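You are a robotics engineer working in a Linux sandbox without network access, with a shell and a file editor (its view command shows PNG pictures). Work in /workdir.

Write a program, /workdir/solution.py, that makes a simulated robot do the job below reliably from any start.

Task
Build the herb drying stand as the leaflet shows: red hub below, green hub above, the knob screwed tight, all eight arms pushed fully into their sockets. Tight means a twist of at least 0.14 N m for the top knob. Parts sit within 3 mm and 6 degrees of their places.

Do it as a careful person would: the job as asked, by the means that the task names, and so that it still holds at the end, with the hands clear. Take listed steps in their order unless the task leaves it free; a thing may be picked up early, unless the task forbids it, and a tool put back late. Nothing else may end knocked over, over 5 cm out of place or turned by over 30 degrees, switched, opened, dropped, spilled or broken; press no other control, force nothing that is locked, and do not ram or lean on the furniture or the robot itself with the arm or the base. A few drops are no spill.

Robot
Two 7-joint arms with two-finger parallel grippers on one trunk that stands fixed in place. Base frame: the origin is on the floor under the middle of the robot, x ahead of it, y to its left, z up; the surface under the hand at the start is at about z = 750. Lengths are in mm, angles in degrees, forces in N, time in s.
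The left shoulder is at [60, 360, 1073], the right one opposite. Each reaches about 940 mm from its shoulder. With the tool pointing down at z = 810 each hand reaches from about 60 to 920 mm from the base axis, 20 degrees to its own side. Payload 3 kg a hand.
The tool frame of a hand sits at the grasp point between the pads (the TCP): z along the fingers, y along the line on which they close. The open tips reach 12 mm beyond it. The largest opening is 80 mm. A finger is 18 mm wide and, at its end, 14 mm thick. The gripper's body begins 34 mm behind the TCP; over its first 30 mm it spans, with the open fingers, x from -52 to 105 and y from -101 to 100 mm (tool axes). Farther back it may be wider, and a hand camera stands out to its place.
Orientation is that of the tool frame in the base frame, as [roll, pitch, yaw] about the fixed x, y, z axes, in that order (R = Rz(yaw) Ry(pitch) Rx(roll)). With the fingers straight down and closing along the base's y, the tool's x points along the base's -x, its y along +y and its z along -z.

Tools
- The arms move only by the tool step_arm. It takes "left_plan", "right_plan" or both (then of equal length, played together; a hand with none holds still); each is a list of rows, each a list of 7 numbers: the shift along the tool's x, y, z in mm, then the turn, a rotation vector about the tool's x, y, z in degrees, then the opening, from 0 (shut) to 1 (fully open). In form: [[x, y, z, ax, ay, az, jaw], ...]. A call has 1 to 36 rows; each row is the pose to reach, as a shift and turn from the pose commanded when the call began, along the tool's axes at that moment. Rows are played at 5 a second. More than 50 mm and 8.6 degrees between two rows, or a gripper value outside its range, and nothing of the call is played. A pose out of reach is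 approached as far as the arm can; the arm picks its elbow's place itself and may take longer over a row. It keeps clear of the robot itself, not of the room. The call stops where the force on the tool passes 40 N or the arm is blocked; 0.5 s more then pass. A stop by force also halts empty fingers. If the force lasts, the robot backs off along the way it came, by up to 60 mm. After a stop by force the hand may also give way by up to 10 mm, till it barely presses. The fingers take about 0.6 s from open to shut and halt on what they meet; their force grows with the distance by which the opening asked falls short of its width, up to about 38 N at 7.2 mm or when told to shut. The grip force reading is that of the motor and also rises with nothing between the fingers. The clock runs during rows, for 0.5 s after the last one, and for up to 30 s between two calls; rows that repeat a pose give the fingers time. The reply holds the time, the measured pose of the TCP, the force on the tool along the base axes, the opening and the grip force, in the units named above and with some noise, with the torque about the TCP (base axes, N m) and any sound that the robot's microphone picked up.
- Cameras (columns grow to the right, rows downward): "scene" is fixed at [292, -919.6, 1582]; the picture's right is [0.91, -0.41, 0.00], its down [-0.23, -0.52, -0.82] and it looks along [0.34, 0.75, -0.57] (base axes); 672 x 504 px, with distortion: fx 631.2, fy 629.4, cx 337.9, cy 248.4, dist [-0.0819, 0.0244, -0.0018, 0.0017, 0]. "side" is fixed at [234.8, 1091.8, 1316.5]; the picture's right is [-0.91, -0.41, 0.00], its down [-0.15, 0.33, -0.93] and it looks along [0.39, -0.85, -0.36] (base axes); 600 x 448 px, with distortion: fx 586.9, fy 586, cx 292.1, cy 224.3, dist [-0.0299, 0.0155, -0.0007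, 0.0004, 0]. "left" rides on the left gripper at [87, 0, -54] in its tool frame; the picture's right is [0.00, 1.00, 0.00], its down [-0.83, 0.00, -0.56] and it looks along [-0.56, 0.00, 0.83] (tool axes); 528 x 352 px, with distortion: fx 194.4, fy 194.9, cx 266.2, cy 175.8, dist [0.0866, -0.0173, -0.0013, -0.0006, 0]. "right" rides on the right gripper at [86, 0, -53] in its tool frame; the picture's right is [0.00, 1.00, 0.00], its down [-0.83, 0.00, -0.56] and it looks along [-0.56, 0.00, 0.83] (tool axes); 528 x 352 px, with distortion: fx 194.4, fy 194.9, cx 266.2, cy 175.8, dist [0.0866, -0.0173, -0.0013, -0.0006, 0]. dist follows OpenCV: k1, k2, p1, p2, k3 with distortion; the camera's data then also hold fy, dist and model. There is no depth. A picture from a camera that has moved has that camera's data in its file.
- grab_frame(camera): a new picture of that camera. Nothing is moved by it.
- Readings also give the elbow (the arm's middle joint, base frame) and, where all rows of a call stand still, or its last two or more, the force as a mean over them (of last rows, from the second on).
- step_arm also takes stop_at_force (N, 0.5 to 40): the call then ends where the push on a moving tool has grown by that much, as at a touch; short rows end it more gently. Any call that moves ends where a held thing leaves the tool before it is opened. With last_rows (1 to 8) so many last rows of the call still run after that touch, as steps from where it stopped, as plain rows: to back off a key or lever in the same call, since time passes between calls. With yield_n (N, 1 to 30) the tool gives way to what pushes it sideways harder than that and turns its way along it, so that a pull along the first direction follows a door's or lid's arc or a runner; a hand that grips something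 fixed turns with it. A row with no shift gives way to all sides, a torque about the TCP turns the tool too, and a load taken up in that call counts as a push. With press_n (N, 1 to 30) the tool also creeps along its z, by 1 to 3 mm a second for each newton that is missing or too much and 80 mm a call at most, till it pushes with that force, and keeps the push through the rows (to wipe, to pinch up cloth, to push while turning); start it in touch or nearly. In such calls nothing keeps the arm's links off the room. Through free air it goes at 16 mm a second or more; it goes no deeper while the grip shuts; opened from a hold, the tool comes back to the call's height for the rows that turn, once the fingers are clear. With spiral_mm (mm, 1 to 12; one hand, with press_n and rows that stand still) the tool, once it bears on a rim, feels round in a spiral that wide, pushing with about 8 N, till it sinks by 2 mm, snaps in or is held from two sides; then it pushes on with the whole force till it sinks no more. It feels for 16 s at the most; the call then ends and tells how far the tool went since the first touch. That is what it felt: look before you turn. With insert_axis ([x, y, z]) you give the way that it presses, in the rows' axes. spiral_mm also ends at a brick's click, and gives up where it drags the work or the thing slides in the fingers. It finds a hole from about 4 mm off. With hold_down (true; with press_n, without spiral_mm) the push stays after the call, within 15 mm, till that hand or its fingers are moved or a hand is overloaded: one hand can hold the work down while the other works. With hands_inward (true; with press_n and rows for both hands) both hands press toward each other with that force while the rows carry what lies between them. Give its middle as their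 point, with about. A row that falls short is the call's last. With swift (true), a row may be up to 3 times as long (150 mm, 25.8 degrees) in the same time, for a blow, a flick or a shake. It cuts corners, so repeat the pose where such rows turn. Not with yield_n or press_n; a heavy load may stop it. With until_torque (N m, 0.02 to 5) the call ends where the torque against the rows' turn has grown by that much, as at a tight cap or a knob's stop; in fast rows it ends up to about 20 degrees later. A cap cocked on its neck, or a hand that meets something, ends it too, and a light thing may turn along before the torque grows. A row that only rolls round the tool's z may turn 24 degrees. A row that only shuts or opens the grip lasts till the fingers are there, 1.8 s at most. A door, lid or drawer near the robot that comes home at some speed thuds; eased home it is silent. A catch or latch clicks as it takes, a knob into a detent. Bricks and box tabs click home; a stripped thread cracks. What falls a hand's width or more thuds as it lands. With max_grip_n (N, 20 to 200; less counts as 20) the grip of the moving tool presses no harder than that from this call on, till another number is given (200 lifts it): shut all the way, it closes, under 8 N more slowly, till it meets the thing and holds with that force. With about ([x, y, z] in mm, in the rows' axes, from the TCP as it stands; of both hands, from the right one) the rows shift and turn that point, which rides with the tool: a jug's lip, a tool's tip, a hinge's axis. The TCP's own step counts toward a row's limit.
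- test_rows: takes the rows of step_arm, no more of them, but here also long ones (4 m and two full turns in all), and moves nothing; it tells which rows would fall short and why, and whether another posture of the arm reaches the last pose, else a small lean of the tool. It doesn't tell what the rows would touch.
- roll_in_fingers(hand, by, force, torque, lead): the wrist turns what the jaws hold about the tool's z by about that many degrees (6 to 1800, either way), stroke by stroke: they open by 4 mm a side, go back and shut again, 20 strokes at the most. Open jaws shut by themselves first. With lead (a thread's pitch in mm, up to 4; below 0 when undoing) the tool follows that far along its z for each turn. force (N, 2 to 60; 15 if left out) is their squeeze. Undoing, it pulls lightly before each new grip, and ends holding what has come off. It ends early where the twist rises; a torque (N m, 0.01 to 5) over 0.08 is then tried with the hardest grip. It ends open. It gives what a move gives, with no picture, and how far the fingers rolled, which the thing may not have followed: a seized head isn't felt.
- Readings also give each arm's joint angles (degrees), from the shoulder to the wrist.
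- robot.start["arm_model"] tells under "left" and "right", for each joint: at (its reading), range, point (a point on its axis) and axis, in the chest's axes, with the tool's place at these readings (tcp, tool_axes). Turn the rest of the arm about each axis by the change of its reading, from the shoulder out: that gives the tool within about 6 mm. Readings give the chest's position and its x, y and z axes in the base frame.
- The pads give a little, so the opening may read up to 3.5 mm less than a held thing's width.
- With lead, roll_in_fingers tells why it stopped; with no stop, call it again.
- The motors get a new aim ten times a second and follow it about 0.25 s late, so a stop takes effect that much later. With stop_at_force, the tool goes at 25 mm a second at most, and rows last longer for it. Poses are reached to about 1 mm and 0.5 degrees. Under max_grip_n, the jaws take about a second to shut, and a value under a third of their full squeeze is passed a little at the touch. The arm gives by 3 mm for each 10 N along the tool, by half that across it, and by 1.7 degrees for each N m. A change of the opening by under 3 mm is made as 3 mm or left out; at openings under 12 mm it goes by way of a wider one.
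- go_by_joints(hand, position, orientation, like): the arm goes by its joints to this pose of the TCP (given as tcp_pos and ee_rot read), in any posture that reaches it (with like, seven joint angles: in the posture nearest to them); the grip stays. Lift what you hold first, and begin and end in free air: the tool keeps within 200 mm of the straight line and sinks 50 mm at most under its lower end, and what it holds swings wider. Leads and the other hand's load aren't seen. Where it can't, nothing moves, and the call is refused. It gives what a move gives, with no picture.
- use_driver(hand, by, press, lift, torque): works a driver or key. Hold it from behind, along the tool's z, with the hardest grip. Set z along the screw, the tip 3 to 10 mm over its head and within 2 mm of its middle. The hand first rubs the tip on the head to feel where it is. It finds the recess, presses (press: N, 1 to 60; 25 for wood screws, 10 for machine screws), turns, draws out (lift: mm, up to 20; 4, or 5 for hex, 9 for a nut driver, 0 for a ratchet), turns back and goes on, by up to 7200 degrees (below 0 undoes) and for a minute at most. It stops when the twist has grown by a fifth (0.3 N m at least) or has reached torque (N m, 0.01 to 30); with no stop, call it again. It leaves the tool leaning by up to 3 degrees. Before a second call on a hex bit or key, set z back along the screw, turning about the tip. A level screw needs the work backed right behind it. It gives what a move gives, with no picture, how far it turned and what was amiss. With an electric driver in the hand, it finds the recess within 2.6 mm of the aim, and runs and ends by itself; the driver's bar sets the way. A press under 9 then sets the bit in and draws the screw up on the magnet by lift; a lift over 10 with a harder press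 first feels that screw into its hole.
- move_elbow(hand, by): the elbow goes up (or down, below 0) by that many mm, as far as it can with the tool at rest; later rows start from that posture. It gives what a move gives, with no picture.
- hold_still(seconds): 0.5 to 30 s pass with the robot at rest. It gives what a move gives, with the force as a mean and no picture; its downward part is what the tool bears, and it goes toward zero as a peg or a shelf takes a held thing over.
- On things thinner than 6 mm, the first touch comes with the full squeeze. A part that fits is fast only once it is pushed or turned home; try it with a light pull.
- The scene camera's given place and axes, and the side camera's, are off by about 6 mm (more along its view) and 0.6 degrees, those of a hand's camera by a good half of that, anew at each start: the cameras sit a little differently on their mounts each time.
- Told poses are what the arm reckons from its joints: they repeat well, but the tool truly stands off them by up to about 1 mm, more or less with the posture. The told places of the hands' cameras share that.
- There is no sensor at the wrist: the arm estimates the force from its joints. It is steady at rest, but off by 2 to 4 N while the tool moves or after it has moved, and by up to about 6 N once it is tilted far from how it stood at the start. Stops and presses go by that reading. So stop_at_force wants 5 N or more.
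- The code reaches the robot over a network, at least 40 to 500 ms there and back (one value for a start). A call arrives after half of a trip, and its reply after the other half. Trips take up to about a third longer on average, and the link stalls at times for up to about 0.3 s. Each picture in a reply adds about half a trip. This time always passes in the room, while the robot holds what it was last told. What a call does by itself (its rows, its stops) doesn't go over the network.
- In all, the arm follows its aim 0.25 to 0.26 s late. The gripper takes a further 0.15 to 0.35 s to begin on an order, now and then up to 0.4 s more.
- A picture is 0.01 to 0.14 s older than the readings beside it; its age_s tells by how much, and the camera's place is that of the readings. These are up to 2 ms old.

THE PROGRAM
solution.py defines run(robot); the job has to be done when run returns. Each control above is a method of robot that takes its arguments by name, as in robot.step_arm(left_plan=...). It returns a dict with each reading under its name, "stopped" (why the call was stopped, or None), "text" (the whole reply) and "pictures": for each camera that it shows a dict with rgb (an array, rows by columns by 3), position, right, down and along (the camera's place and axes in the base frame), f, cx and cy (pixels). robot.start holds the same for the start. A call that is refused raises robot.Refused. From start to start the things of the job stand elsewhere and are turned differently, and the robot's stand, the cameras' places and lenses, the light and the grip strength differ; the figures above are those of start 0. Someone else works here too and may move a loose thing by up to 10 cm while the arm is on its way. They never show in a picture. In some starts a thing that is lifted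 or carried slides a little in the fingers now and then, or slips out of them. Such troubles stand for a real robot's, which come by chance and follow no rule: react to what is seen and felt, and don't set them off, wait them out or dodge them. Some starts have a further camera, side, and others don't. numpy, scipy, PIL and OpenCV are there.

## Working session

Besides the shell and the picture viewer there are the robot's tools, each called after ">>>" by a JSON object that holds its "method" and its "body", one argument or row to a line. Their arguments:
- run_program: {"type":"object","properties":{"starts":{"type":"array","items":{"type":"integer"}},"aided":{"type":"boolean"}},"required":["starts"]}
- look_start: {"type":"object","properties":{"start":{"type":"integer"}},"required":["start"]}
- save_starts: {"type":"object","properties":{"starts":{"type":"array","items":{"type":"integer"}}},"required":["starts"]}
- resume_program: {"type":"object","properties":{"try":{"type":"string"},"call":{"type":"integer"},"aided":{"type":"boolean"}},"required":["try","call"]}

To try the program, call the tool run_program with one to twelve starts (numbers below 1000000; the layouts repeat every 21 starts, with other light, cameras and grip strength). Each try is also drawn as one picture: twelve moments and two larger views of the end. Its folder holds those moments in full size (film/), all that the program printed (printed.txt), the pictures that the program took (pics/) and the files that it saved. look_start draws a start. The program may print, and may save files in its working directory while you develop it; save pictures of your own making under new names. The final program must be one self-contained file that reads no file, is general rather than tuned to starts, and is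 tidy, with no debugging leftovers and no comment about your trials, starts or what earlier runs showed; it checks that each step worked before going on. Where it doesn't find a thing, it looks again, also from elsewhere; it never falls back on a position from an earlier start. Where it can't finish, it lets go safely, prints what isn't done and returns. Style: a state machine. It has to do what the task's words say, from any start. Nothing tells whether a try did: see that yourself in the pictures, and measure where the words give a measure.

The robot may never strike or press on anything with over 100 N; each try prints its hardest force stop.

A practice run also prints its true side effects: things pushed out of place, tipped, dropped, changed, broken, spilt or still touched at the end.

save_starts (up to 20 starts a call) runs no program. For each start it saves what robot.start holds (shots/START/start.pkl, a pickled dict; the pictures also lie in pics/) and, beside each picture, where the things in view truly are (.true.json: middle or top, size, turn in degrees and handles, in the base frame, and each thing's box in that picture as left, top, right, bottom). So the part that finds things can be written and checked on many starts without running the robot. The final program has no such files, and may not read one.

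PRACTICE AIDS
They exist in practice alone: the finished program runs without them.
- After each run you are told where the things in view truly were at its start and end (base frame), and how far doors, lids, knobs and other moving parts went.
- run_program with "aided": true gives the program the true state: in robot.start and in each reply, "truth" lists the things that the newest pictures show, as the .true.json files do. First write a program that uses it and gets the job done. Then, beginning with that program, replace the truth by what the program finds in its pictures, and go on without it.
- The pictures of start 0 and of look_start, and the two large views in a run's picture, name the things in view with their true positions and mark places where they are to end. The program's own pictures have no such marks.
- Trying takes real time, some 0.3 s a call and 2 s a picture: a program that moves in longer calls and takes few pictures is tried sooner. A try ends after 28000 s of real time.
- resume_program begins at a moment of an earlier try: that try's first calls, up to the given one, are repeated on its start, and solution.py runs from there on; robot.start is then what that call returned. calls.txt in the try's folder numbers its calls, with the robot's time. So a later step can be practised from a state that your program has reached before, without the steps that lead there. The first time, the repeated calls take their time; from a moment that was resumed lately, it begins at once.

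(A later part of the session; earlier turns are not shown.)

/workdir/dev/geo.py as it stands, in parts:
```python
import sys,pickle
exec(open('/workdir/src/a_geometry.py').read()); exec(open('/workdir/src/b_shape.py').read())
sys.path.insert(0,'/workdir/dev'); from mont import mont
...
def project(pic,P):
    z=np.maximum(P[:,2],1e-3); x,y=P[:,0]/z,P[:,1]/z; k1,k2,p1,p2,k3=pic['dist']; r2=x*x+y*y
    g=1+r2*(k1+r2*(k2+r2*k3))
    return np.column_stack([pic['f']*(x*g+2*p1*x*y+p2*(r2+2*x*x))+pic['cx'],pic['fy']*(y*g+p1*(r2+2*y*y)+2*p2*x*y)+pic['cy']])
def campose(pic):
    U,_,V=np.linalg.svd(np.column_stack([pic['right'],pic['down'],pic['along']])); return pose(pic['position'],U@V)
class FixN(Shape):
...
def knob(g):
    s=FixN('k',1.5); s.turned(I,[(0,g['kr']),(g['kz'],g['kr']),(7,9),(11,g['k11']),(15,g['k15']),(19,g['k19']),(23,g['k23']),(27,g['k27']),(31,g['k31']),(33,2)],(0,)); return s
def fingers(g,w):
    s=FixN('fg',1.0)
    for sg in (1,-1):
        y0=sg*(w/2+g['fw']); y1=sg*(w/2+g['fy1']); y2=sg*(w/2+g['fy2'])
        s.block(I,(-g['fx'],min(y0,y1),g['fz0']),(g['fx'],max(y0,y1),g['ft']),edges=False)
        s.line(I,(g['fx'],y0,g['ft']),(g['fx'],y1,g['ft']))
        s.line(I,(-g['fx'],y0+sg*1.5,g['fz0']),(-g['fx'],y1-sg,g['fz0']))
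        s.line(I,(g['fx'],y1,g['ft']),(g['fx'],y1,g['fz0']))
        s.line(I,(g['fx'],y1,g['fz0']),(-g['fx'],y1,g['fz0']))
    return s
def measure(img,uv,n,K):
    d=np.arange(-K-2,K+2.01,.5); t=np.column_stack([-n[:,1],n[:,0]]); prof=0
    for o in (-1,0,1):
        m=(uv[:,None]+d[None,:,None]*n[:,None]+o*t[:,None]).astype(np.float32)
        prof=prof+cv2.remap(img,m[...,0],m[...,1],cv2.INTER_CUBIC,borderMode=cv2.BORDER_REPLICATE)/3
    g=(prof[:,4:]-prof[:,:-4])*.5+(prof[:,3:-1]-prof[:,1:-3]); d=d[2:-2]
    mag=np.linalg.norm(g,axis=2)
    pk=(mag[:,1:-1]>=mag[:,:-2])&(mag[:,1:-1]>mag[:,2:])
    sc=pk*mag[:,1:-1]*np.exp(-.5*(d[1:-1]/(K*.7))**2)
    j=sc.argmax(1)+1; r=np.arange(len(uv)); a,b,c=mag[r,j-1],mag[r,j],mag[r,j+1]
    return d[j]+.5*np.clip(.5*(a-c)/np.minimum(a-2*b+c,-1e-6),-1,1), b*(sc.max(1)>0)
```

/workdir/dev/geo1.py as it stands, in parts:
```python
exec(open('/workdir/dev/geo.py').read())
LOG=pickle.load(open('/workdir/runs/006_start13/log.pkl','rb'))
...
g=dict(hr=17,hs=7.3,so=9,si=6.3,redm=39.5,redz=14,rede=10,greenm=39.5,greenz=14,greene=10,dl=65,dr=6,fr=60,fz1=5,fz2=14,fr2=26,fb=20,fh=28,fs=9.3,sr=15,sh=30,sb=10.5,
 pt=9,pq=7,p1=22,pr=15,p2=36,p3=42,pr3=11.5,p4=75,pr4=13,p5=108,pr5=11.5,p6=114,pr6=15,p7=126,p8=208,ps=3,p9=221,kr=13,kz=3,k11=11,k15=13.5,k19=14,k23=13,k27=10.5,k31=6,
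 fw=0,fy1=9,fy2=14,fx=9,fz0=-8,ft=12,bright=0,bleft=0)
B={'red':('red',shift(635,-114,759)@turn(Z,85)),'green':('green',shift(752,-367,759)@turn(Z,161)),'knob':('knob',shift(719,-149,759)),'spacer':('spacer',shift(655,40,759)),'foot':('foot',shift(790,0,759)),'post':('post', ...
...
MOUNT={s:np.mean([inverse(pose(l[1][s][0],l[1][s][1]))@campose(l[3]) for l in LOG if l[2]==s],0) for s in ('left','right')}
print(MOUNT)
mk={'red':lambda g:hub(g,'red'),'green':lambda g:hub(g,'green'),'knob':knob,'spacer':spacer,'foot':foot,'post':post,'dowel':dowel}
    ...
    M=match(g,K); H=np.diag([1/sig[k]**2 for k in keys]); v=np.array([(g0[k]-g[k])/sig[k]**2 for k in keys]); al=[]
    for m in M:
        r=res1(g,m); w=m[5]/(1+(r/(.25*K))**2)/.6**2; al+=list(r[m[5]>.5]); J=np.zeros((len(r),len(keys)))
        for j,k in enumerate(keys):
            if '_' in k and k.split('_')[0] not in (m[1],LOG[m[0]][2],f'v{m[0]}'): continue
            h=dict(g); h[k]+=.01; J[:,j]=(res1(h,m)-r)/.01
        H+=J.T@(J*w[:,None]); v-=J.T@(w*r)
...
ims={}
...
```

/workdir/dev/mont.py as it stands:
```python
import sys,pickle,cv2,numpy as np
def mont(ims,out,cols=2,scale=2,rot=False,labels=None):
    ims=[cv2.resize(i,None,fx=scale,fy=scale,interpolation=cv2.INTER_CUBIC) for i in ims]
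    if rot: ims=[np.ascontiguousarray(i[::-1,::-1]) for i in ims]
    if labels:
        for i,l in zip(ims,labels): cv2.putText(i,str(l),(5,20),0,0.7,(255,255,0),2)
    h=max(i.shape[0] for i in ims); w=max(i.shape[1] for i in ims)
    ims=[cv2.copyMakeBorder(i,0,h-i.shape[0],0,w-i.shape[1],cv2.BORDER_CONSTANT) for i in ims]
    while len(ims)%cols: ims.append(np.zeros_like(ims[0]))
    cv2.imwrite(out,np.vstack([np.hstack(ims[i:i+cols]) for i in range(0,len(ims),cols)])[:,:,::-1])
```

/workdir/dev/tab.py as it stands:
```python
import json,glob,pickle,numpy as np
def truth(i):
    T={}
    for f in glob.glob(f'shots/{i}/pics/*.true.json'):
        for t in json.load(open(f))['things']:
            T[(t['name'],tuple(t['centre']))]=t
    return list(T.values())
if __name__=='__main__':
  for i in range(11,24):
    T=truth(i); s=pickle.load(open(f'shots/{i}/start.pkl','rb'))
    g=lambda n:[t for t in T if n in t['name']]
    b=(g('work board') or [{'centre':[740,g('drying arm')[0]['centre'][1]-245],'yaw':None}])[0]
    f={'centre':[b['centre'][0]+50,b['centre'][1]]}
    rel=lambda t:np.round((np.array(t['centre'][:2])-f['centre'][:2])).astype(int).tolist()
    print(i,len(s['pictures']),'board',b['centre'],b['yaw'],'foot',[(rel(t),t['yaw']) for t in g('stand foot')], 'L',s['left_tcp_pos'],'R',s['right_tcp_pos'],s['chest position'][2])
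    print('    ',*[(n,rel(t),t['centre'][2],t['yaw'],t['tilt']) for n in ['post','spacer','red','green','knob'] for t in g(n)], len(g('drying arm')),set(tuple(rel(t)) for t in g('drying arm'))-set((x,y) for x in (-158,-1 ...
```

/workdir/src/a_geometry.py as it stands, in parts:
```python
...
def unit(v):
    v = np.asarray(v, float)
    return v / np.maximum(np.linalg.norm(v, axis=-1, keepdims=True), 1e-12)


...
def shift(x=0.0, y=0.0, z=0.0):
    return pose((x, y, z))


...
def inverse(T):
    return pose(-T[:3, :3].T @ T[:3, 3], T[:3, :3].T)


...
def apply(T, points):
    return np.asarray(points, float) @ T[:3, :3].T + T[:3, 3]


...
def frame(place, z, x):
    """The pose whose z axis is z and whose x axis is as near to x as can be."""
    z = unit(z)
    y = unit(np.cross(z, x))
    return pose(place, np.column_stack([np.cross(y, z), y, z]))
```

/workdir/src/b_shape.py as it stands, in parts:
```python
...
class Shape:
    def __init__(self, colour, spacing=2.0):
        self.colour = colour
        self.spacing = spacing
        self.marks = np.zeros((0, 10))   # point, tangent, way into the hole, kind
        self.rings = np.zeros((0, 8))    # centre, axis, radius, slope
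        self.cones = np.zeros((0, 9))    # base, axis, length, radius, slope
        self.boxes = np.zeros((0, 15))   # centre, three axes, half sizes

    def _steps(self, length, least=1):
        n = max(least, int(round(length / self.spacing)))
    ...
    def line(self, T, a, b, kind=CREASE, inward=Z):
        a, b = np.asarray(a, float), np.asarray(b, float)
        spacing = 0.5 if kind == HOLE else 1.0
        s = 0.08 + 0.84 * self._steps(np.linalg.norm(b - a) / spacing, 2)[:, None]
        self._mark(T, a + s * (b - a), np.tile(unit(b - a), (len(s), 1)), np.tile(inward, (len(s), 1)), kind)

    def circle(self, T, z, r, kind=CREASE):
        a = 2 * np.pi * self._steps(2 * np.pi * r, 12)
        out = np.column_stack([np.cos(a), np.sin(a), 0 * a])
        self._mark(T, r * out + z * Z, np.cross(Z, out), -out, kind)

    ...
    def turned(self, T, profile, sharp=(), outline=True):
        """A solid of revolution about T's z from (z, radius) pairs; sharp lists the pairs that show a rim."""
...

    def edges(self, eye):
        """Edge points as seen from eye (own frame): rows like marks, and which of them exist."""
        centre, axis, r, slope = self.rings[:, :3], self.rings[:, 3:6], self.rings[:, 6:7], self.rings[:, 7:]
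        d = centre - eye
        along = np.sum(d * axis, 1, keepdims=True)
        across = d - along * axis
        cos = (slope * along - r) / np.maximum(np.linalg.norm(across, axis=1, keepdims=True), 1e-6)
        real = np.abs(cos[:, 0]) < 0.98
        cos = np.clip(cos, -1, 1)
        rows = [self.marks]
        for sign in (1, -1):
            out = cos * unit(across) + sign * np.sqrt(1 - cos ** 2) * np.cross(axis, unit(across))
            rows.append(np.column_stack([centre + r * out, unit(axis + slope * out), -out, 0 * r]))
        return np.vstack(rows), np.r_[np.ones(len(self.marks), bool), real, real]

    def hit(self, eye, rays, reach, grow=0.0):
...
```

View /tmp/a.png

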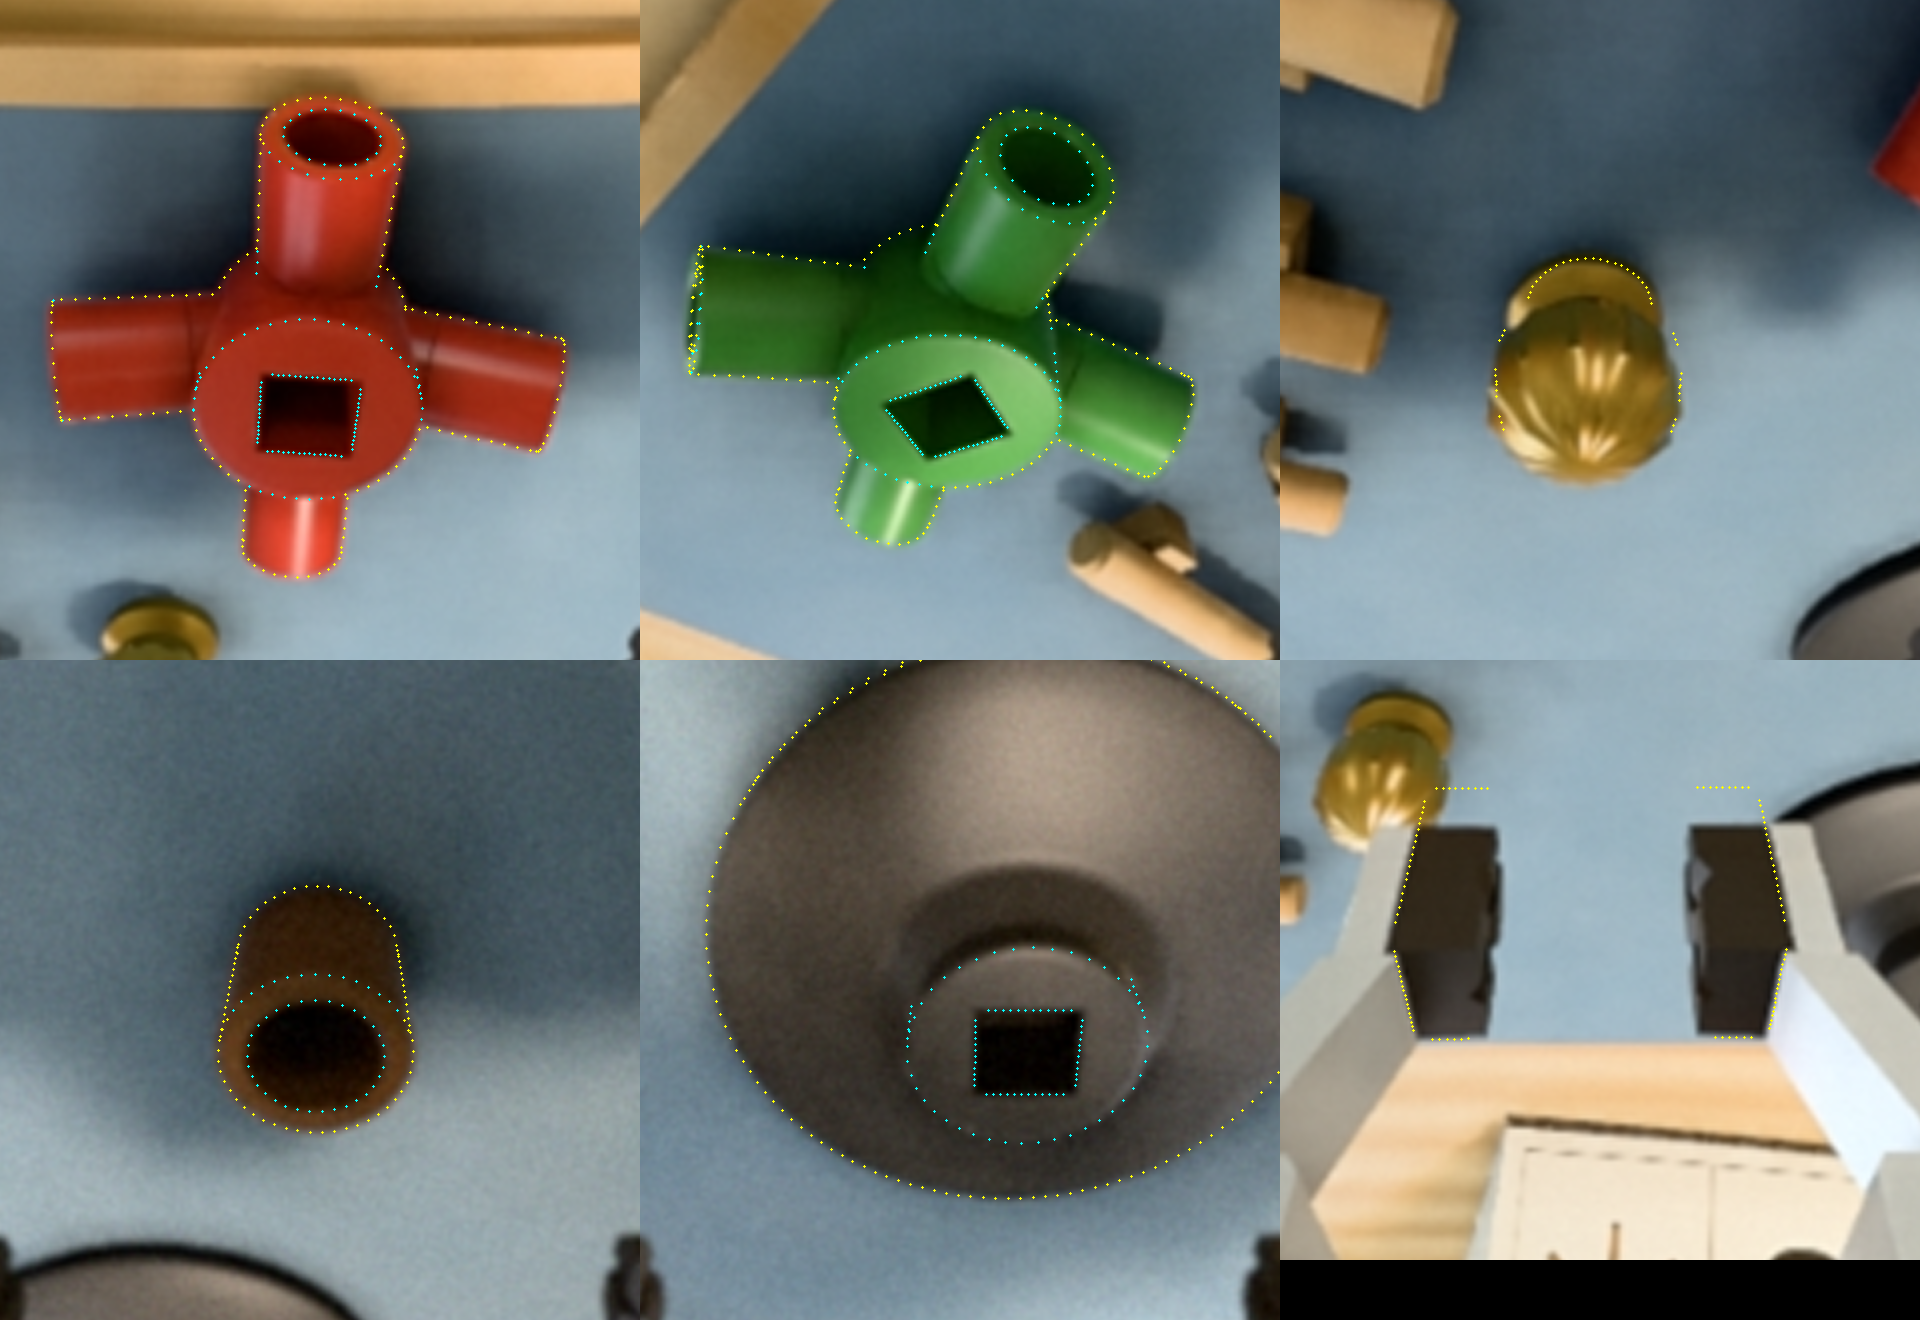

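```bash
cd /workdir; python3 - <<'E'
s=open('src/b_shape.py').read()
s=s.replace("""        self.boxes = np.zeros((0, 15))   # centre, three axes, half sizes
""","""        self.boxes = np.zeros((0, 15))   # centre, three axes, half sizes
        self.eggs = []                   # centre, half sizes
""")
s=s.replace('''    def edges(self, eye):''','''    def egg(self, z, radius, height):
        self.eggs.append((z * Z, np.array([radius, radius, height])))
        a = np.linspace(0.2, np.pi - 0.2, 8)
        self.turned(shift(z=z), list(zip(-height * np.cos(a), radius * np.sin(a))), outline=False)

    def edges(self, eye):''')
s=s.replace('''        return np.vstack(rows), np.r_[np.ones(len(self.marks), bool), real, real]
''','''        for centre, size in self.eggs:
            e = (eye - centre) / size
            a = np.linspace(0, 2 * np.pi, 48, endpoint=False)
            out = np.column_stack([np.cos(a), np.sin(a)]) @ frame(e, e, X + 0.37 * Y)[:3, :2].T
            points = centre + size * (e / (e @ e) + np.sqrt(1 - 1 / (e @ e)) * out)
            rows.append(np.column_stack([points, unit(size * np.cross(e, out)), -out, 0 * a]))
        return np.vstack(rows), np.r_[np.ones(len(self.marks), bool), real, real, np.ones(48 * len(self.eggs), bool)]
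''')
open('src/b_shape.py','w').write(s)
s=open('dev/geo.py').read()
a=s.index("    s=FixN('k',1.5)"); b=s.index("def fingers")
s=s[:a]+"    s=FixN('k',1.5); s.turned(I,[(0,g['kr']),(g['kz'],g['kr']),(7,8.5),(10,8.5)],(0,)); s.egg(g['kc'],g['ke'],g['kh']); return s\n"+s[b:]
open('dev/geo.py','w').write(s)
s=open('dev/geo1.py').read()
s=s.replace("k11=11,k15=13.5,k19=14,k23=13,k27=10.5,k31=6,","kc=20,ke=13.5,kh=13,").replace("kr=13,","kr=12.5,")
s=s.replace("fy1=9,fy2=14,fx=9,fz0=-8,ft=12","fy1=8,fy2=14,fx=8.7,fz0=-8.5,ft=8.5")
s=s.replace("    for m in M:\n        r=","    for m in M:\n        if m[1]=='fg' and K>5: continue\n        r=")
open('dev/geo1.py','w').write(s)
E
rm -f /tmp/g.pkl; time python3 dev/geo1.py 1 "[9,8,6,6,5,5,4,3,2,2]" | tail -n +10
python3 -c "
import sys; sys.path.insert(0,'dev')
from mont import *
I=pickle.load(open('/tmp/ims.pkl','rb'))
mont([I[i][340:1000,740:1380] for i in (6,7,8)]+[I[k][800:1400,740:1380] for k in (20,42,44)],'/tmp/a.png',scale=1,cols=3)
mont([I[30][500:900,300:1850],I[33][500:900,300:1850],I[15][200:1000,300:1850]],'/tmp/b.png',scale=1,cols=1)
"
```

```text
       [ 9.99998730e-01,  5.14122260e-04,  4.54665159e-04,
        -2.02400229e-02],
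       [-8.73639861e-05, -5.61685242e-01,  8.27349438e-01,
        -5.31451757e+01],
       [ 0.00000000e+00,  0.00000000e+00,  0.00000000e+00,
         1.00000000e+00]])}
9 2.617444612085822 4.772422910202971
8 0.7920642048634947 1.5072033673567664
6 0.4494655393064083 1.009656411436755
6 0.36017568683981915 1.0228688179435144
5 0.36457028292727656 2.0948881608123795
5 0.32618599278746846 1.6069990577978461
4 0.29077544991513427 1.157873960076992
3 0.26380604000058294 0.6532253301645508
2 0.24854948074213126 0.3907373387476477
2 0.23362679779529372 0.2955480223754045
{'hr': (16.76, 0.03), 'hs': (7.17, 0.02), 'so': (9.17, 0.02), 'si': (6.22, 0.03), 'redm': (38.41, 0.05), 'redz': (16.39, 0.06), 'rede': (13.88, 0.19), 'greenm': (38.39, 0.04), 'greenz': (16.32, 0.06), 'greene': (13.7, 0.18), 'dl': (64.7, 0.07), 'dr': (6.03, 0.02), 'fr': (60.7, 0.13), 'fz1': (3.66, 0.23), 'fz2': (14.0, 3.0), 'fr2': (26.0, 3.0), 'fb': (20.91, 0.09), 'fh': (27.41, 0.18), 'fs': (9.06, 0.04), 'sr': (14.79, 0.06), 'sh': (29.82, 0.16), 'sb': (10.49, 0.05), 'pt': (8.83, 0.04), 'pq': (7.06, 0.03), 'p1': (21.83, 0.08), 'pr': (15.09, 0.05), 'p2': (33.76, 0.33), 'p3': (39.77, 0.34), 'pr3': (11.28, 0.07), 'p4': (68.22, 0.9), 'pr4': (12.6, 0.05), 'p5': (109.23, 0.39), 'pr5': (10.57, 0.07), 'p6': (115.42, 0.39), 'pr6': (15.07, 0.06), 'p7': (127.78, 0.17), 'p8': (209.1, 0.28), 'ps': (2.56, 0.09), 'p9': (221.5, 0.3), 'kr': (12.83, 0.09), 'kz': (3.0, 3.0), 'kc': (16.52, 0.25), 'ke': (14.61, 0.07), 'kh': (14.59, 0.24), 'fw': (-0.0, 3.0), 'fy1': (7.91, 0.03), 'fy2': (14.0, 3.0), 'fx': (12.04, 0.07), 'fz0': (-6.0, 0.14), 'ft': (6.95, 0.14), 'bright': (0.04, 0.03), 'bleft': (0.12, 0.04)}
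red [-1.32  0.06  0.07  0.04  0.11 -0.42]
green [-0.11  1.18 -0.06  0.02 -0.02 -0.35]
knob [ 0.06 -0.81  1.14  0.    0.    0.  ]
spacer [ 0.17 -0.18 -0.35  0.   -0.   -0.  ]
foot [ 0.38 -0.41  0.09 -0.07 -0.07 -0.27]
post [-0.27 -0.11 -0.7  -0.03  0.02  1.27]
dR0 [-0.09 -0.32  1.    0.01 -0.03 -0.  ]
dL0 [-0.44  0.08 -0.01 -0.   -0.03 -0.  ]
dR1 [-0.01 -0.37  1.09 -0.   -0.03 -0.  ]
dL1 [-0.29 -0.04  0.05  0.01 -0.02  0.  ]
dR2 [ 0.03 -0.23  1.19  0.   -0.03  0.  ]
dL2 [-0.04 -0.21  0.23  0.    0.01  0.  ]
dR3 [-0.25  0.13  1.17  0.01 -0.03  0.  ]
dL3 [ 0.08  0.05 -0.09  0.   -0.01 -0.  ]
left [ 1.54  2.39 -5.86  0.18  0.18  0.11]
right [ 1.46 -2.67  0.88 -0.36  0.15  0.09]
[[-0.1 -0.5 -0.2 -0.2  0.2 -0.1  0.8 -0.1 -0.7 -0.1  0.1 -0.3  0.2  0.2
   0.4  0.5 -0.  -0.   0.   0.   0.   0.   0.   0.1  0.1 -0.3 -0.2 -0.1
  -0.1  0.3  0.3  0.3 -0.   0.1  0.  -0.  -0.6 -0.4  0.3  0.3  0.   0.
   0.   0.   0. ]
 [ 0.4  0.2 -0.  -0.2  0.   0.  -0.2 -0.2  0.3  0.5  0.7  0.1  0.2  0.3
   0.2 -0.1  0.2  0.4  0.   0.   0.   0.   0.   0.2 -0.  -0.1 -0.   0.1
  -0.   0.1  0.1  0.1 -0.2 -0.1  0.3 -0.2 -0.3  0.3 -0.6  0.3  0.   0.
   0.   0.   0. ]
 [ 0.3 -0.2  0.3 -0.   0.3  0.  -0.4 -0.  -0.5 -0.2 -0.1 -0.4  0.3 -0.2
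   0.  -0.   0.5  0.1  0.   0.   0.   0.   0.   0.3 -0.2  0.3  0.1 -0.2
   0.  -0.   0.1  0.1  0.   0.1  0.1 -0.1 -0.2  0.   0.1  0.   0.   0.
   0.   0.   0. ]]
real	0m31.355s
user	0m53.599s
sys	0m1.528s
```

View /tmp/a.png

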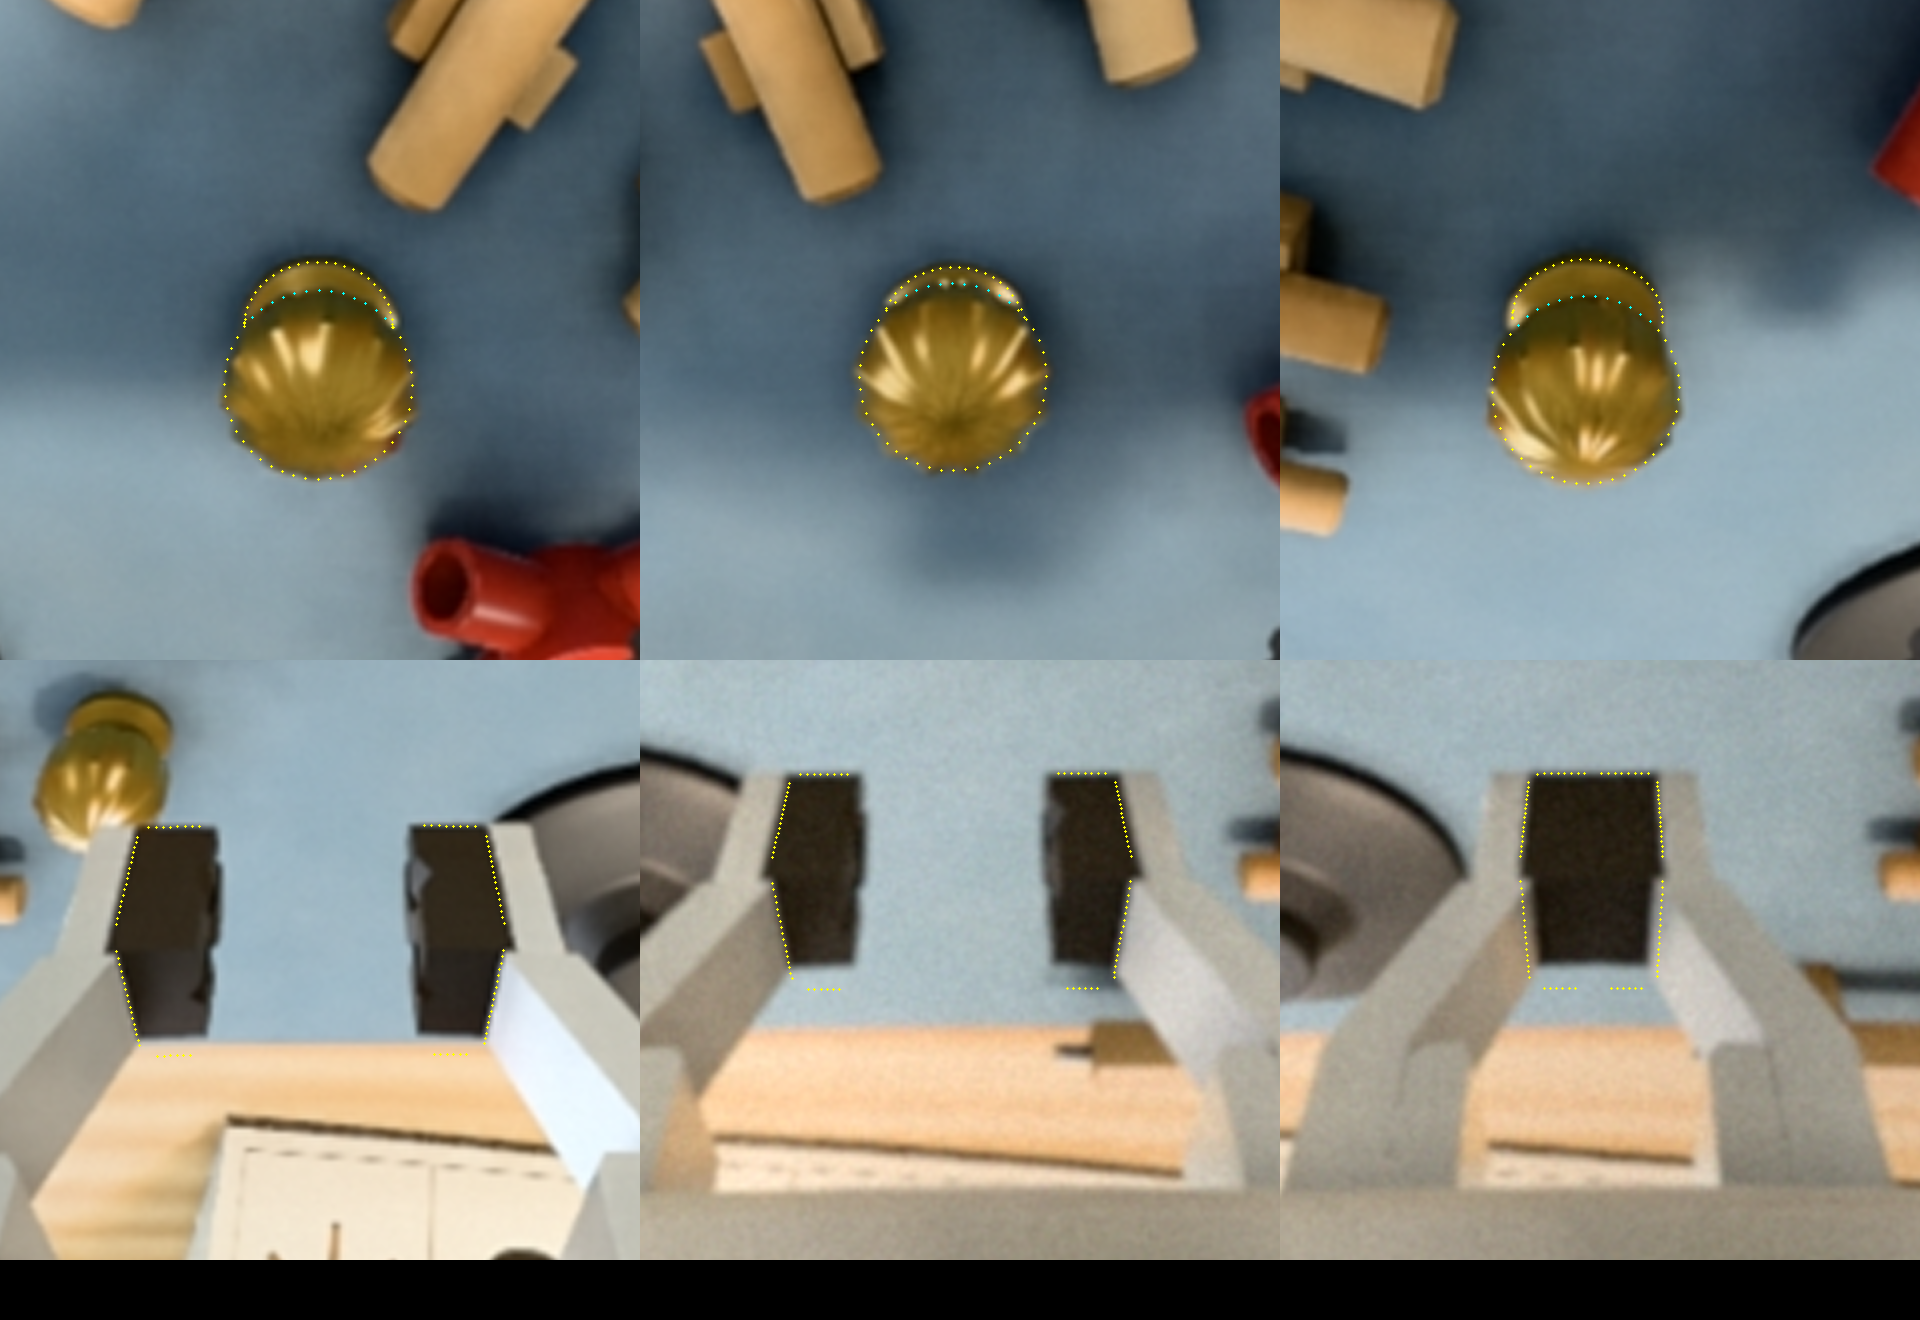

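```bash
cd /workdir; python3 - <<'E'
s=open('dev/geo.py').read()
a=s.index("def fingers"); b=s.index("def measure")
s=s[:a]+'''def fingers(g,w):
    s=FixN('fg',1.0)
    for sg in (1,-1):
        P=lambda k,y:(g['fx'+k],sg*(w/2+y),g['fz'+k])
        s.line(I,P('a',1),P('a',7)); s.line(I,P('c',1.5),P('c',6))
        s.line(I,P('a',g['fya']),P('b',g['fyb'])); s.line(I,P('b',g['fyb2']),P('c',g['fyc']))
        s.line(I,P('a',g['fyo']),P('b',g['fyo2']))
        if 20<w<30: s.line(I,P('a',g['fw']),P('b',g['fw']))
    return s
'''+s[b:]
open('dev/geo.py','w').write(s)
s=open('dev/geo1.py').read()
s=s.replace("fy1=8,fy2=14,fx=8.7,fz0=-8.5,ft=8.5","fxa=9,fza=9,fxb=9,fzb=-7,fxc=-8,fzc=-7,fya=7.8,fyb=8,fyb2=7.6,fyc=7.2,fyo=12,fyo2=13.5")
s=s.replace("if m[1]=='fg' and K>5: continue","if m[1]=='fg' and K%1==0: continue")
s=s.replace("            h=dict(g); h[k]+=.01","            if m[1]=='fg' and '_' in k and K>3: continue\n            h=dict(g); h[k]+=.01")
s=s.replace("print(MOUNT)","")
open('dev/geo1.py','w').write(s)
import pickle
g=pickle.load(open('/tmp/g.pkl','rb'))
for k in ('fy1','fy2','fx','fz0','ft'): g.pop(k)
pickle.dump(g,open('/tmp/g.pkl','wb'))
E
time python3 dev/geo1.py 1 "[3,3,3,2,2,2,2,7.5,5.5,4.5,3.5,3.5,2.5,2.5]" | head -35
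python3 -c "
import sys; sys.path.insert(0,'dev')
from mont import *
I=pickle.load(open('/tmp/ims.pkl','rb'))
mont([I[k][860:1260,740:1380] for k in (19,20,22,41,42,44)],'/tmp/a.png',scale=1,cols=3)
mont([I[30][500:900,300:1850],I[33][500:900,300:1850]],'/tmp/b.png',scale=1,cols=1)
"
```

```text
3 0.2241004137854677 0.8459245243935132
3 0.22737922535920713 0.13561848900297618
3 0.2284895008166581 0.061249004558207816
2 0.2261710261055789 0.2247162408044
2 0.21597932105554557 0.08848059841393069
2 0.21510149490474512 0.05363485132079931
2 0.21341525111832085 0.054046454862764
7.5 0.27297153730661977 2.9699067409287774
5.5 0.30203398466070674 1.0437386902729777
4.5 0.2800016999244549 0.717764238866046
3.5 0.27195318176716077 0.48451360458933307
3.5 0.2626039534807184 0.3019310804493372
2.5 0.25533568285833197 0.41133826405924223
2.5 0.23354718895629456 0.25439341721517333
{'hr': (16.77, 0.03), 'hs': (7.17, 0.02), 'so': (9.18, 0.02), 'si': (6.21, 0.03), 'redm': (38.44, 0.05), 'redz': (16.43, 0.05), 'rede': (13.89, 0.17), 'greenm': (38.41, 0.04), 'greenz': (16.39, 0.05), 'greene': (13.91, 0.17), 'dl': (64.68, 0.07), 'dr': (6.02, 0.02), 'fr': (60.65, 0.13), 'fz1': (3.3, 0.23), 'fz2': (14.0, 3.0), 'fr2': (26.0, 3.0), 'fb': (20.82, 0.09), 'fh': (27.28, 0.18), 'fs': (9.03, 0.04), 'sr': (14.73, 0.06), 'sh': (29.88, 0.16), 'sb': (10.45, 0.05), 'pt': (8.82, 0.04), 'pq': (6.92, 0.03), 'p1': (21.81, 0.08), 'pr': (15.06, 0.05), 'p2': (33.72, 0.31), 'p3': (39.66, 0.32), 'pr3': (11.23, 0.07), 'p4': (67.4, 0.85), 'pr4': (12.56, 0.05), 'p5': (109.12, 0.37), 'pr5': (10.54, 0.06), 'p6': (115.34, 0.37), 'pr6': (15.02, 0.06), 'p7': (127.59, 0.18), 'p8': (208.89, 0.28), 'ps': (2.58, 0.08), 'p9': (221.17, 0.3), 'kr': (12.97, 0.09), 'kz': (3.0, 3.0), 'kc': (16.19, 0.22), 'ke': (14.67, 0.07), 'kh':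 (14.61, 0.23), 'fw': (-1.71, 0.07), 'fxa': (9.58, 0.21), 'fza': (8.97, 0.21), 'fxb': (9.48, 0.2), 'fzb': (-6.09, 0.2), 'fxc': (-6.62, 0.29), 'fzc': (-6.4, 0.2), 'fya': (9.01, 0.08), 'fyb': (9.14, 0.08), 'fyb2': (7.79, 0.09), 'fyc': (7.61, 0.09), 'fyo': (14.0, 0.09), 'fyo2': (14.38, 0.09), 'bright': (0.02, 0.03), 'bleft': (0.14, 0.03)}
red [-1.39  0.11 -0.02  0.04  0.12 -0.42]
green [-0.08  1.27 -0.15  0.02 -0.03 -0.35]
knob [ 0.1  -0.9   1.22  0.    0.01  0.  ]
spacer [ 0.26 -0.29 -0.21  0.01  0.01 -0.01]
foot [ 0.45 -0.57  0.27 -0.07 -0.09 -0.27]
post [-0.07 -0.05 -0.5  -0.02  0.01  0.87]
dR0 [-0.16 -0.3   1.11  0.01 -0.03  0.  ]
dL0 [-0.32  0.09  0.13  0.   -0.02 -0.  ]
dR1 [-0.08 -0.39  1.18  0.   -0.04  0.  ]
dL1 [-0.19 -0.06  0.12  0.01 -0.01 -0.  ]
dR2 [-0.05 -0.22  1.29  0.01 -0.03  0.  ]
dL2 [ 0.04 -0.29  0.31  0.01  0.   -0.  ]
dR3 [-0.32  0.11  1.24  0.01 -0.04 -0.  ]
dL3 [ 0.13 -0.06  0.02  0.01 -0.02 -0.  ]
left [ 1.51  3.07 -5.57  0.35  0.19  0.09]
right [ 1.46 -2.92  0.82 -0.39  0.15  0.09]
[[ 0.  -0.4 -0.2 -0.2  0.1 -0.3  0.9 -0.  -0.6 -0.2  0.2 -0.1  0.2  0.2
   0.3  0.4  0.1  0.1  0.   0.   0.   0.   0.   0.   0.1 -0.2 -0.1 -0.1
  -0.1  0.2  0.3  0.2 -0.1  0.1 -0.1  0.  -0.4 -0.3  0.2  0.2  0.   0.
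   0.   0.   0. ]
real	0m48.945s
user	1m25.044s
sys	0m1.440s
```

View /tmp/a.png

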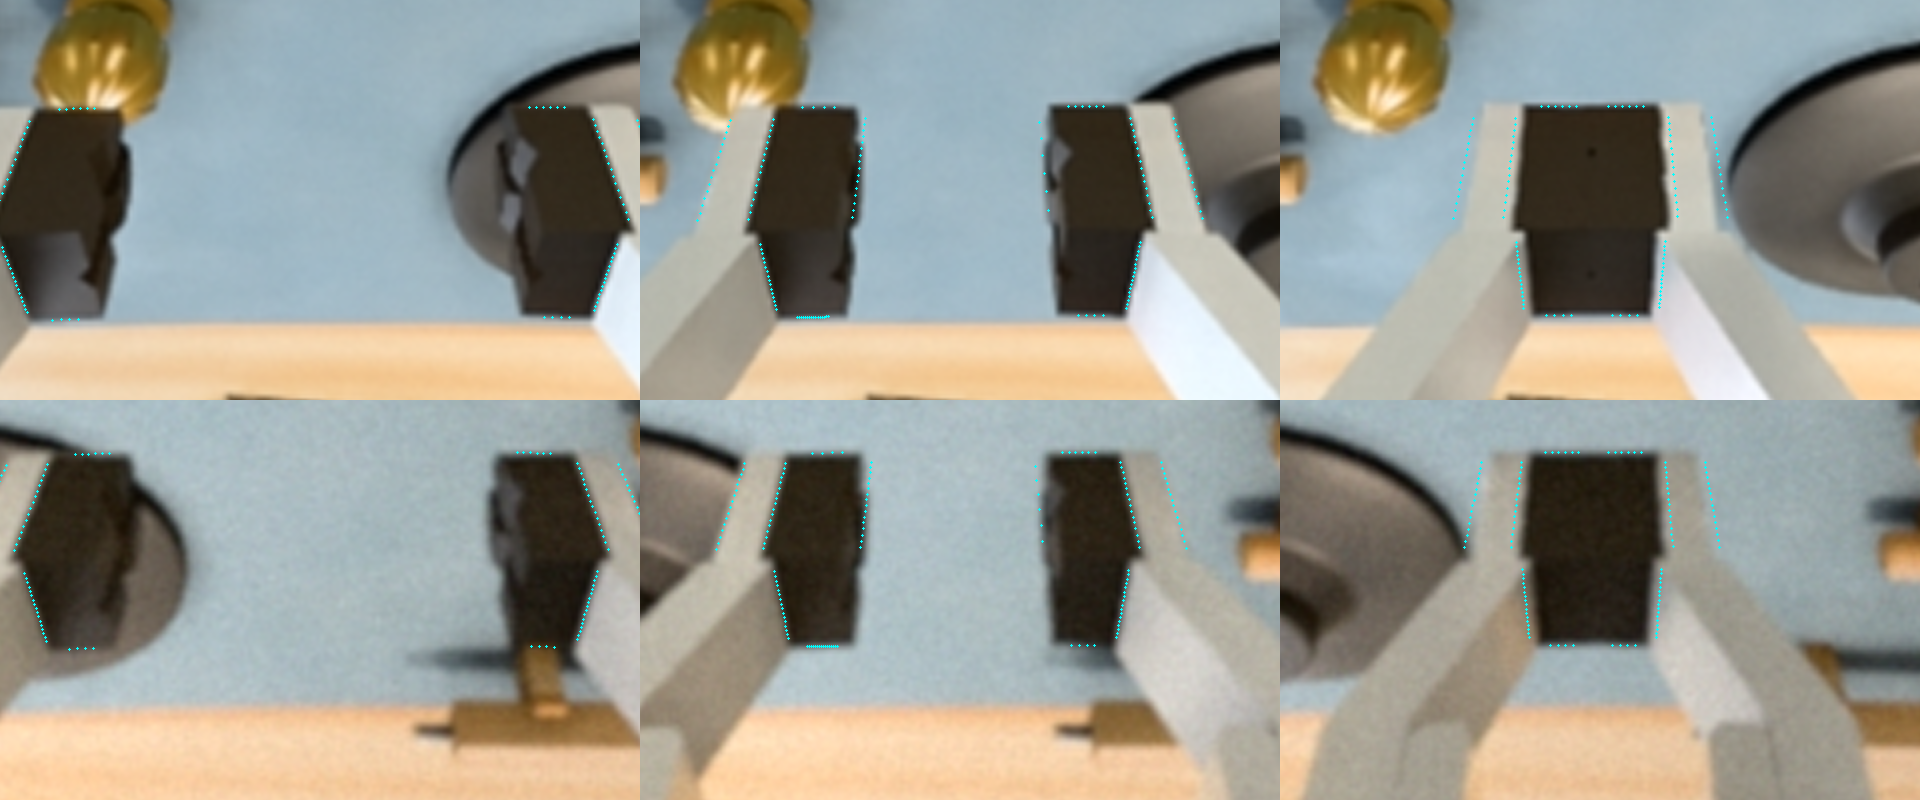

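View /tmp/b.png

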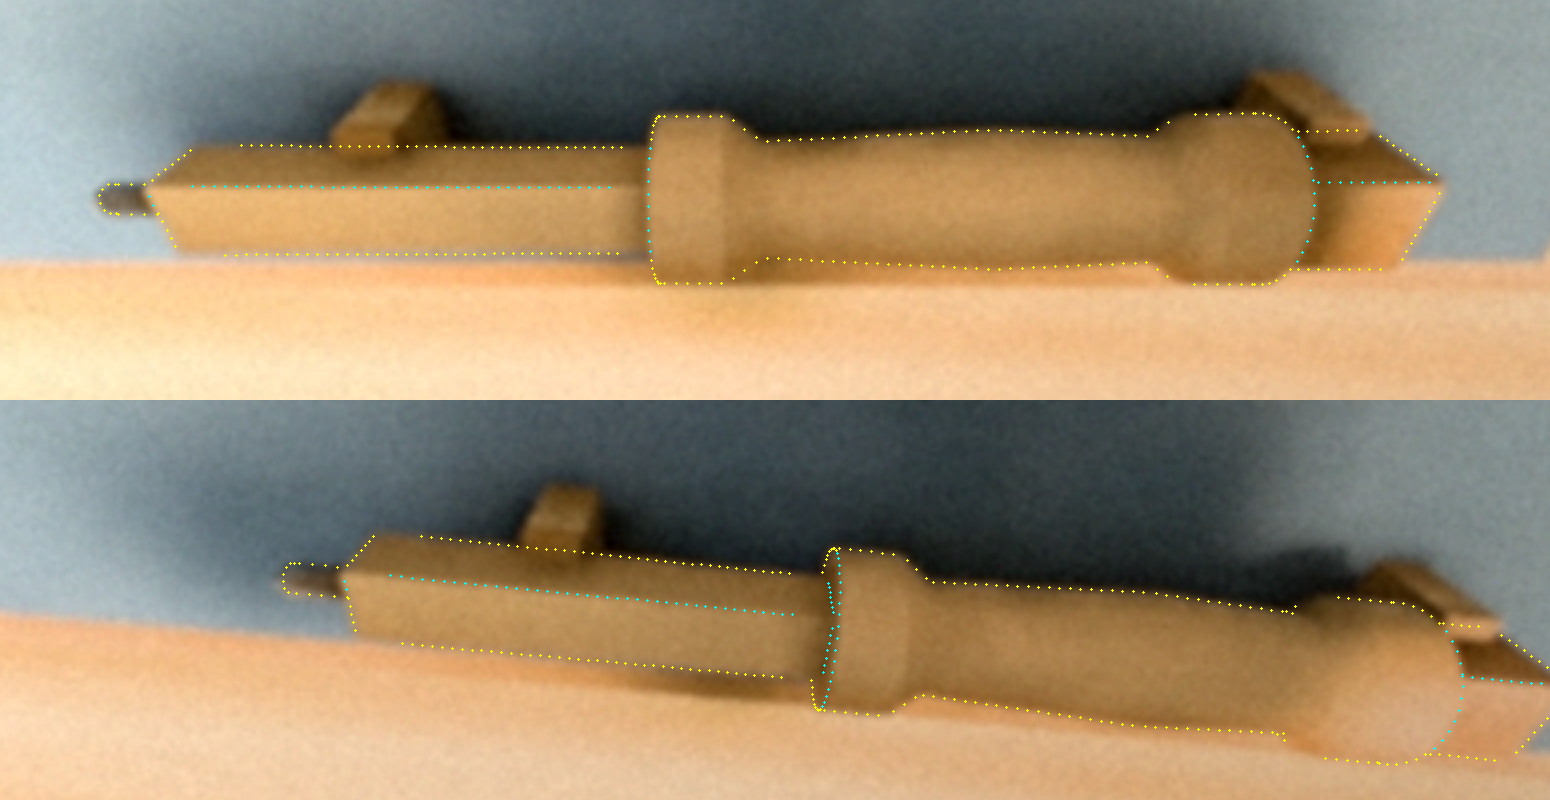

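```bash
cd /workdir; cat > dev/col.py <<'E'
exec(open('/workdir/dev/geo.py').read())
import json,glob
exec(open('/workdir/dev/tab.py').read().split("if __name__")[0])
S={}
for i in range(24):
    s=pickle.load(open(f'shots/{i}/start.pkl','rb')); T=truth(i)
    fy=[t for t in T if 'post' in t['name']][0]['centre'][1]-241
    pts={'board':[(700,fy+100,759),(640,fy+130,759),(850,fy+100,759)],'table':[(940,fy+100,750),(578,fy,750)],'foot':[(750,fy,767),(790,fy+40,767),(790,fy-40,767)]}
    for t in T:
        c=np.array(t['centre'])
        k={'red hub':'red','green hub':'green','top knob':'knob','hub spacer':'spacer','herb stand post':'post','drying arm':'arm'}.get(t['name'])
        if k: pts.setdefault(k,[]).append(c+([-13,0,0] if k in('red','green','spacer') else 0))
    for c in ('left','right'):
        p=s['pictures'][c]; im=cv2.blur(p['rgb'].astype(np.float32),(3,3))
        for k,P in pts.items():
            Pc=apply(inverse(campose(p)),P); uv=project(p,Pc)
            for (u,v),q in zip(uv,Pc):
                if q[2]>50 and abs(q[0]/q[2])<1.1 and 10<u<518 and 10<v<230:
                    r,g,b=im[int(round(v)),int(round(u))]+6
                    S.setdefault(k,[]).append((np.log(r/g),np.log(b/g),max(r,g,b)))
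for k,v in S.items():
    print(k,len(v)); print(np.round(np.percentile(v,[3,15,50,85,97],axis=0).T,2))
im=np.full((800,800,3),255,np.uint8)
for (k,v),c in zip(S.items(),[(255,0,0),(0,200,255),(0,0,0),(200,0,200),(0,80,120),(0,128,255),(0,0,255),(0,180,0),(180,180,0)]):
    print(k,c)
    for a,b,_ in v: cv2.circle(im,(int(330+a*250),int(150-b*330)),2,c,-1)
cv2.line(im,(330,0),(330,800),(0,0,0)); cv2.line(im,(0,150),(800,150),(0,0,0))
cv2.imwrite('/tmp/a.png',im)
ims=[pickle.load(open(f'shots/{i}/start.pkl','rb'))['pictures']['right']['rgb'] for i in range(16)]
mont(ims,'/tmp/b.png',cols=4,scale=.9)
E
python3 dev/col.py
```

```text
board 121
[[-1.3000e-01 -1.0000e-01 -7.0000e-02 -3.0000e-02 -1.0000e-02]
 [-4.0000e-02 -2.0000e-02  1.0000e-02  4.0000e-02  7.0000e-02]
 [ 1.2978e+02  1.4033e+02  1.5678e+02  1.8711e+02  2.1987e+02]]
table 56
[[ 1.0000e-01  1.9000e-01  2.5000e-01  2.7000e-01  3.0000e-01]
 [-5.2000e-01 -4.4000e-01 -3.5000e-01 -2.8000e-01 -2.4000e-01]
 [ 2.0772e+02  2.2258e+02  2.4511e+02  2.5972e+02  2.6093e+02]]
foot 128
[[ 3.0000e-02  6.0000e-02  1.3000e-01  1.8000e-01  2.1000e-01]
 [-3.0000e-01 -2.1000e-01 -1.4000e-01 -8.0000e-02  0.0000e+00]
 [ 6.0000e+01  7.3490e+01  9.2330e+01  1.1852e+02  1.4130e+02]]
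spacer 47
[[  0.27   0.35   0.45   0.51   0.55]
 [ -1.24  -1.04  -0.72  -0.47  -0.27]
 [ 58.59  74.12  90.89 123.34 181.73]]
arm 234
[[ 1.2000e-01  1.9000e-01  2.6000e-01  3.1000e-01  3.6000e-01]
 [-5.7000e-01 -4.8000e-01 -3.5000e-01 -2.5000e-01 -1.8000e-01]
 [ 1.4711e+02  1.9096e+02  2.2739e+02  2.4782e+02  2.5778e+02]]
knob 41
[[ 1.5000e-01  2.2000e-01  2.6000e-01  3.0000e-01  3.3000e-01]
 [-1.6300e+00 -1.1800e+00 -7.9000e-01 -5.4000e-01 -4.5000e-01]
 [ 9.9220e+01  1.4167e+02  1.8789e+02  2.1611e+02  2.4262e+02]]
post 20
[[ 1.8000e-01  2.5000e-01  2.9000e-01  3.3000e-01  3.6000e-01]
 [-7.9000e-01 -4.9000e-01 -4.4000e-01 -3.8000e-01 -3.4000e-01]
 [ 1.6052e+02  1.8557e+02  2.3167e+02  2.5863e+02  2.6094e+02]]
red 28
[[ 7.4000e-01  9.5000e-01  1.2800e+00  1.5100e+00  1.6700e+00]
 [-1.1500e+00 -8.7000e-01 -5.1000e-01 -2.7000e-01 -1.4000e-01]
 [ 1.1058e+02  1.2513e+02  1.7667e+02  2.0297e+02  2.2808e+02]]
green 11
[[ -1.03  -0.84  -0.52  -0.36  -0.3 ]
 [ -1.43  -1.31  -1.    -0.49  -0.41]
 [ 82.89  84.5  128.67 181.28 201.03]]
board (255, 0, 0)
table (0, 200, 255)
foot (0, 0, 0)
spacer (200, 0, 200)
arm (0, 80, 120)
knob (0, 128, 255)
post (0, 0, 255)
red (0, 180, 0)
green (180, 180, 0)
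```

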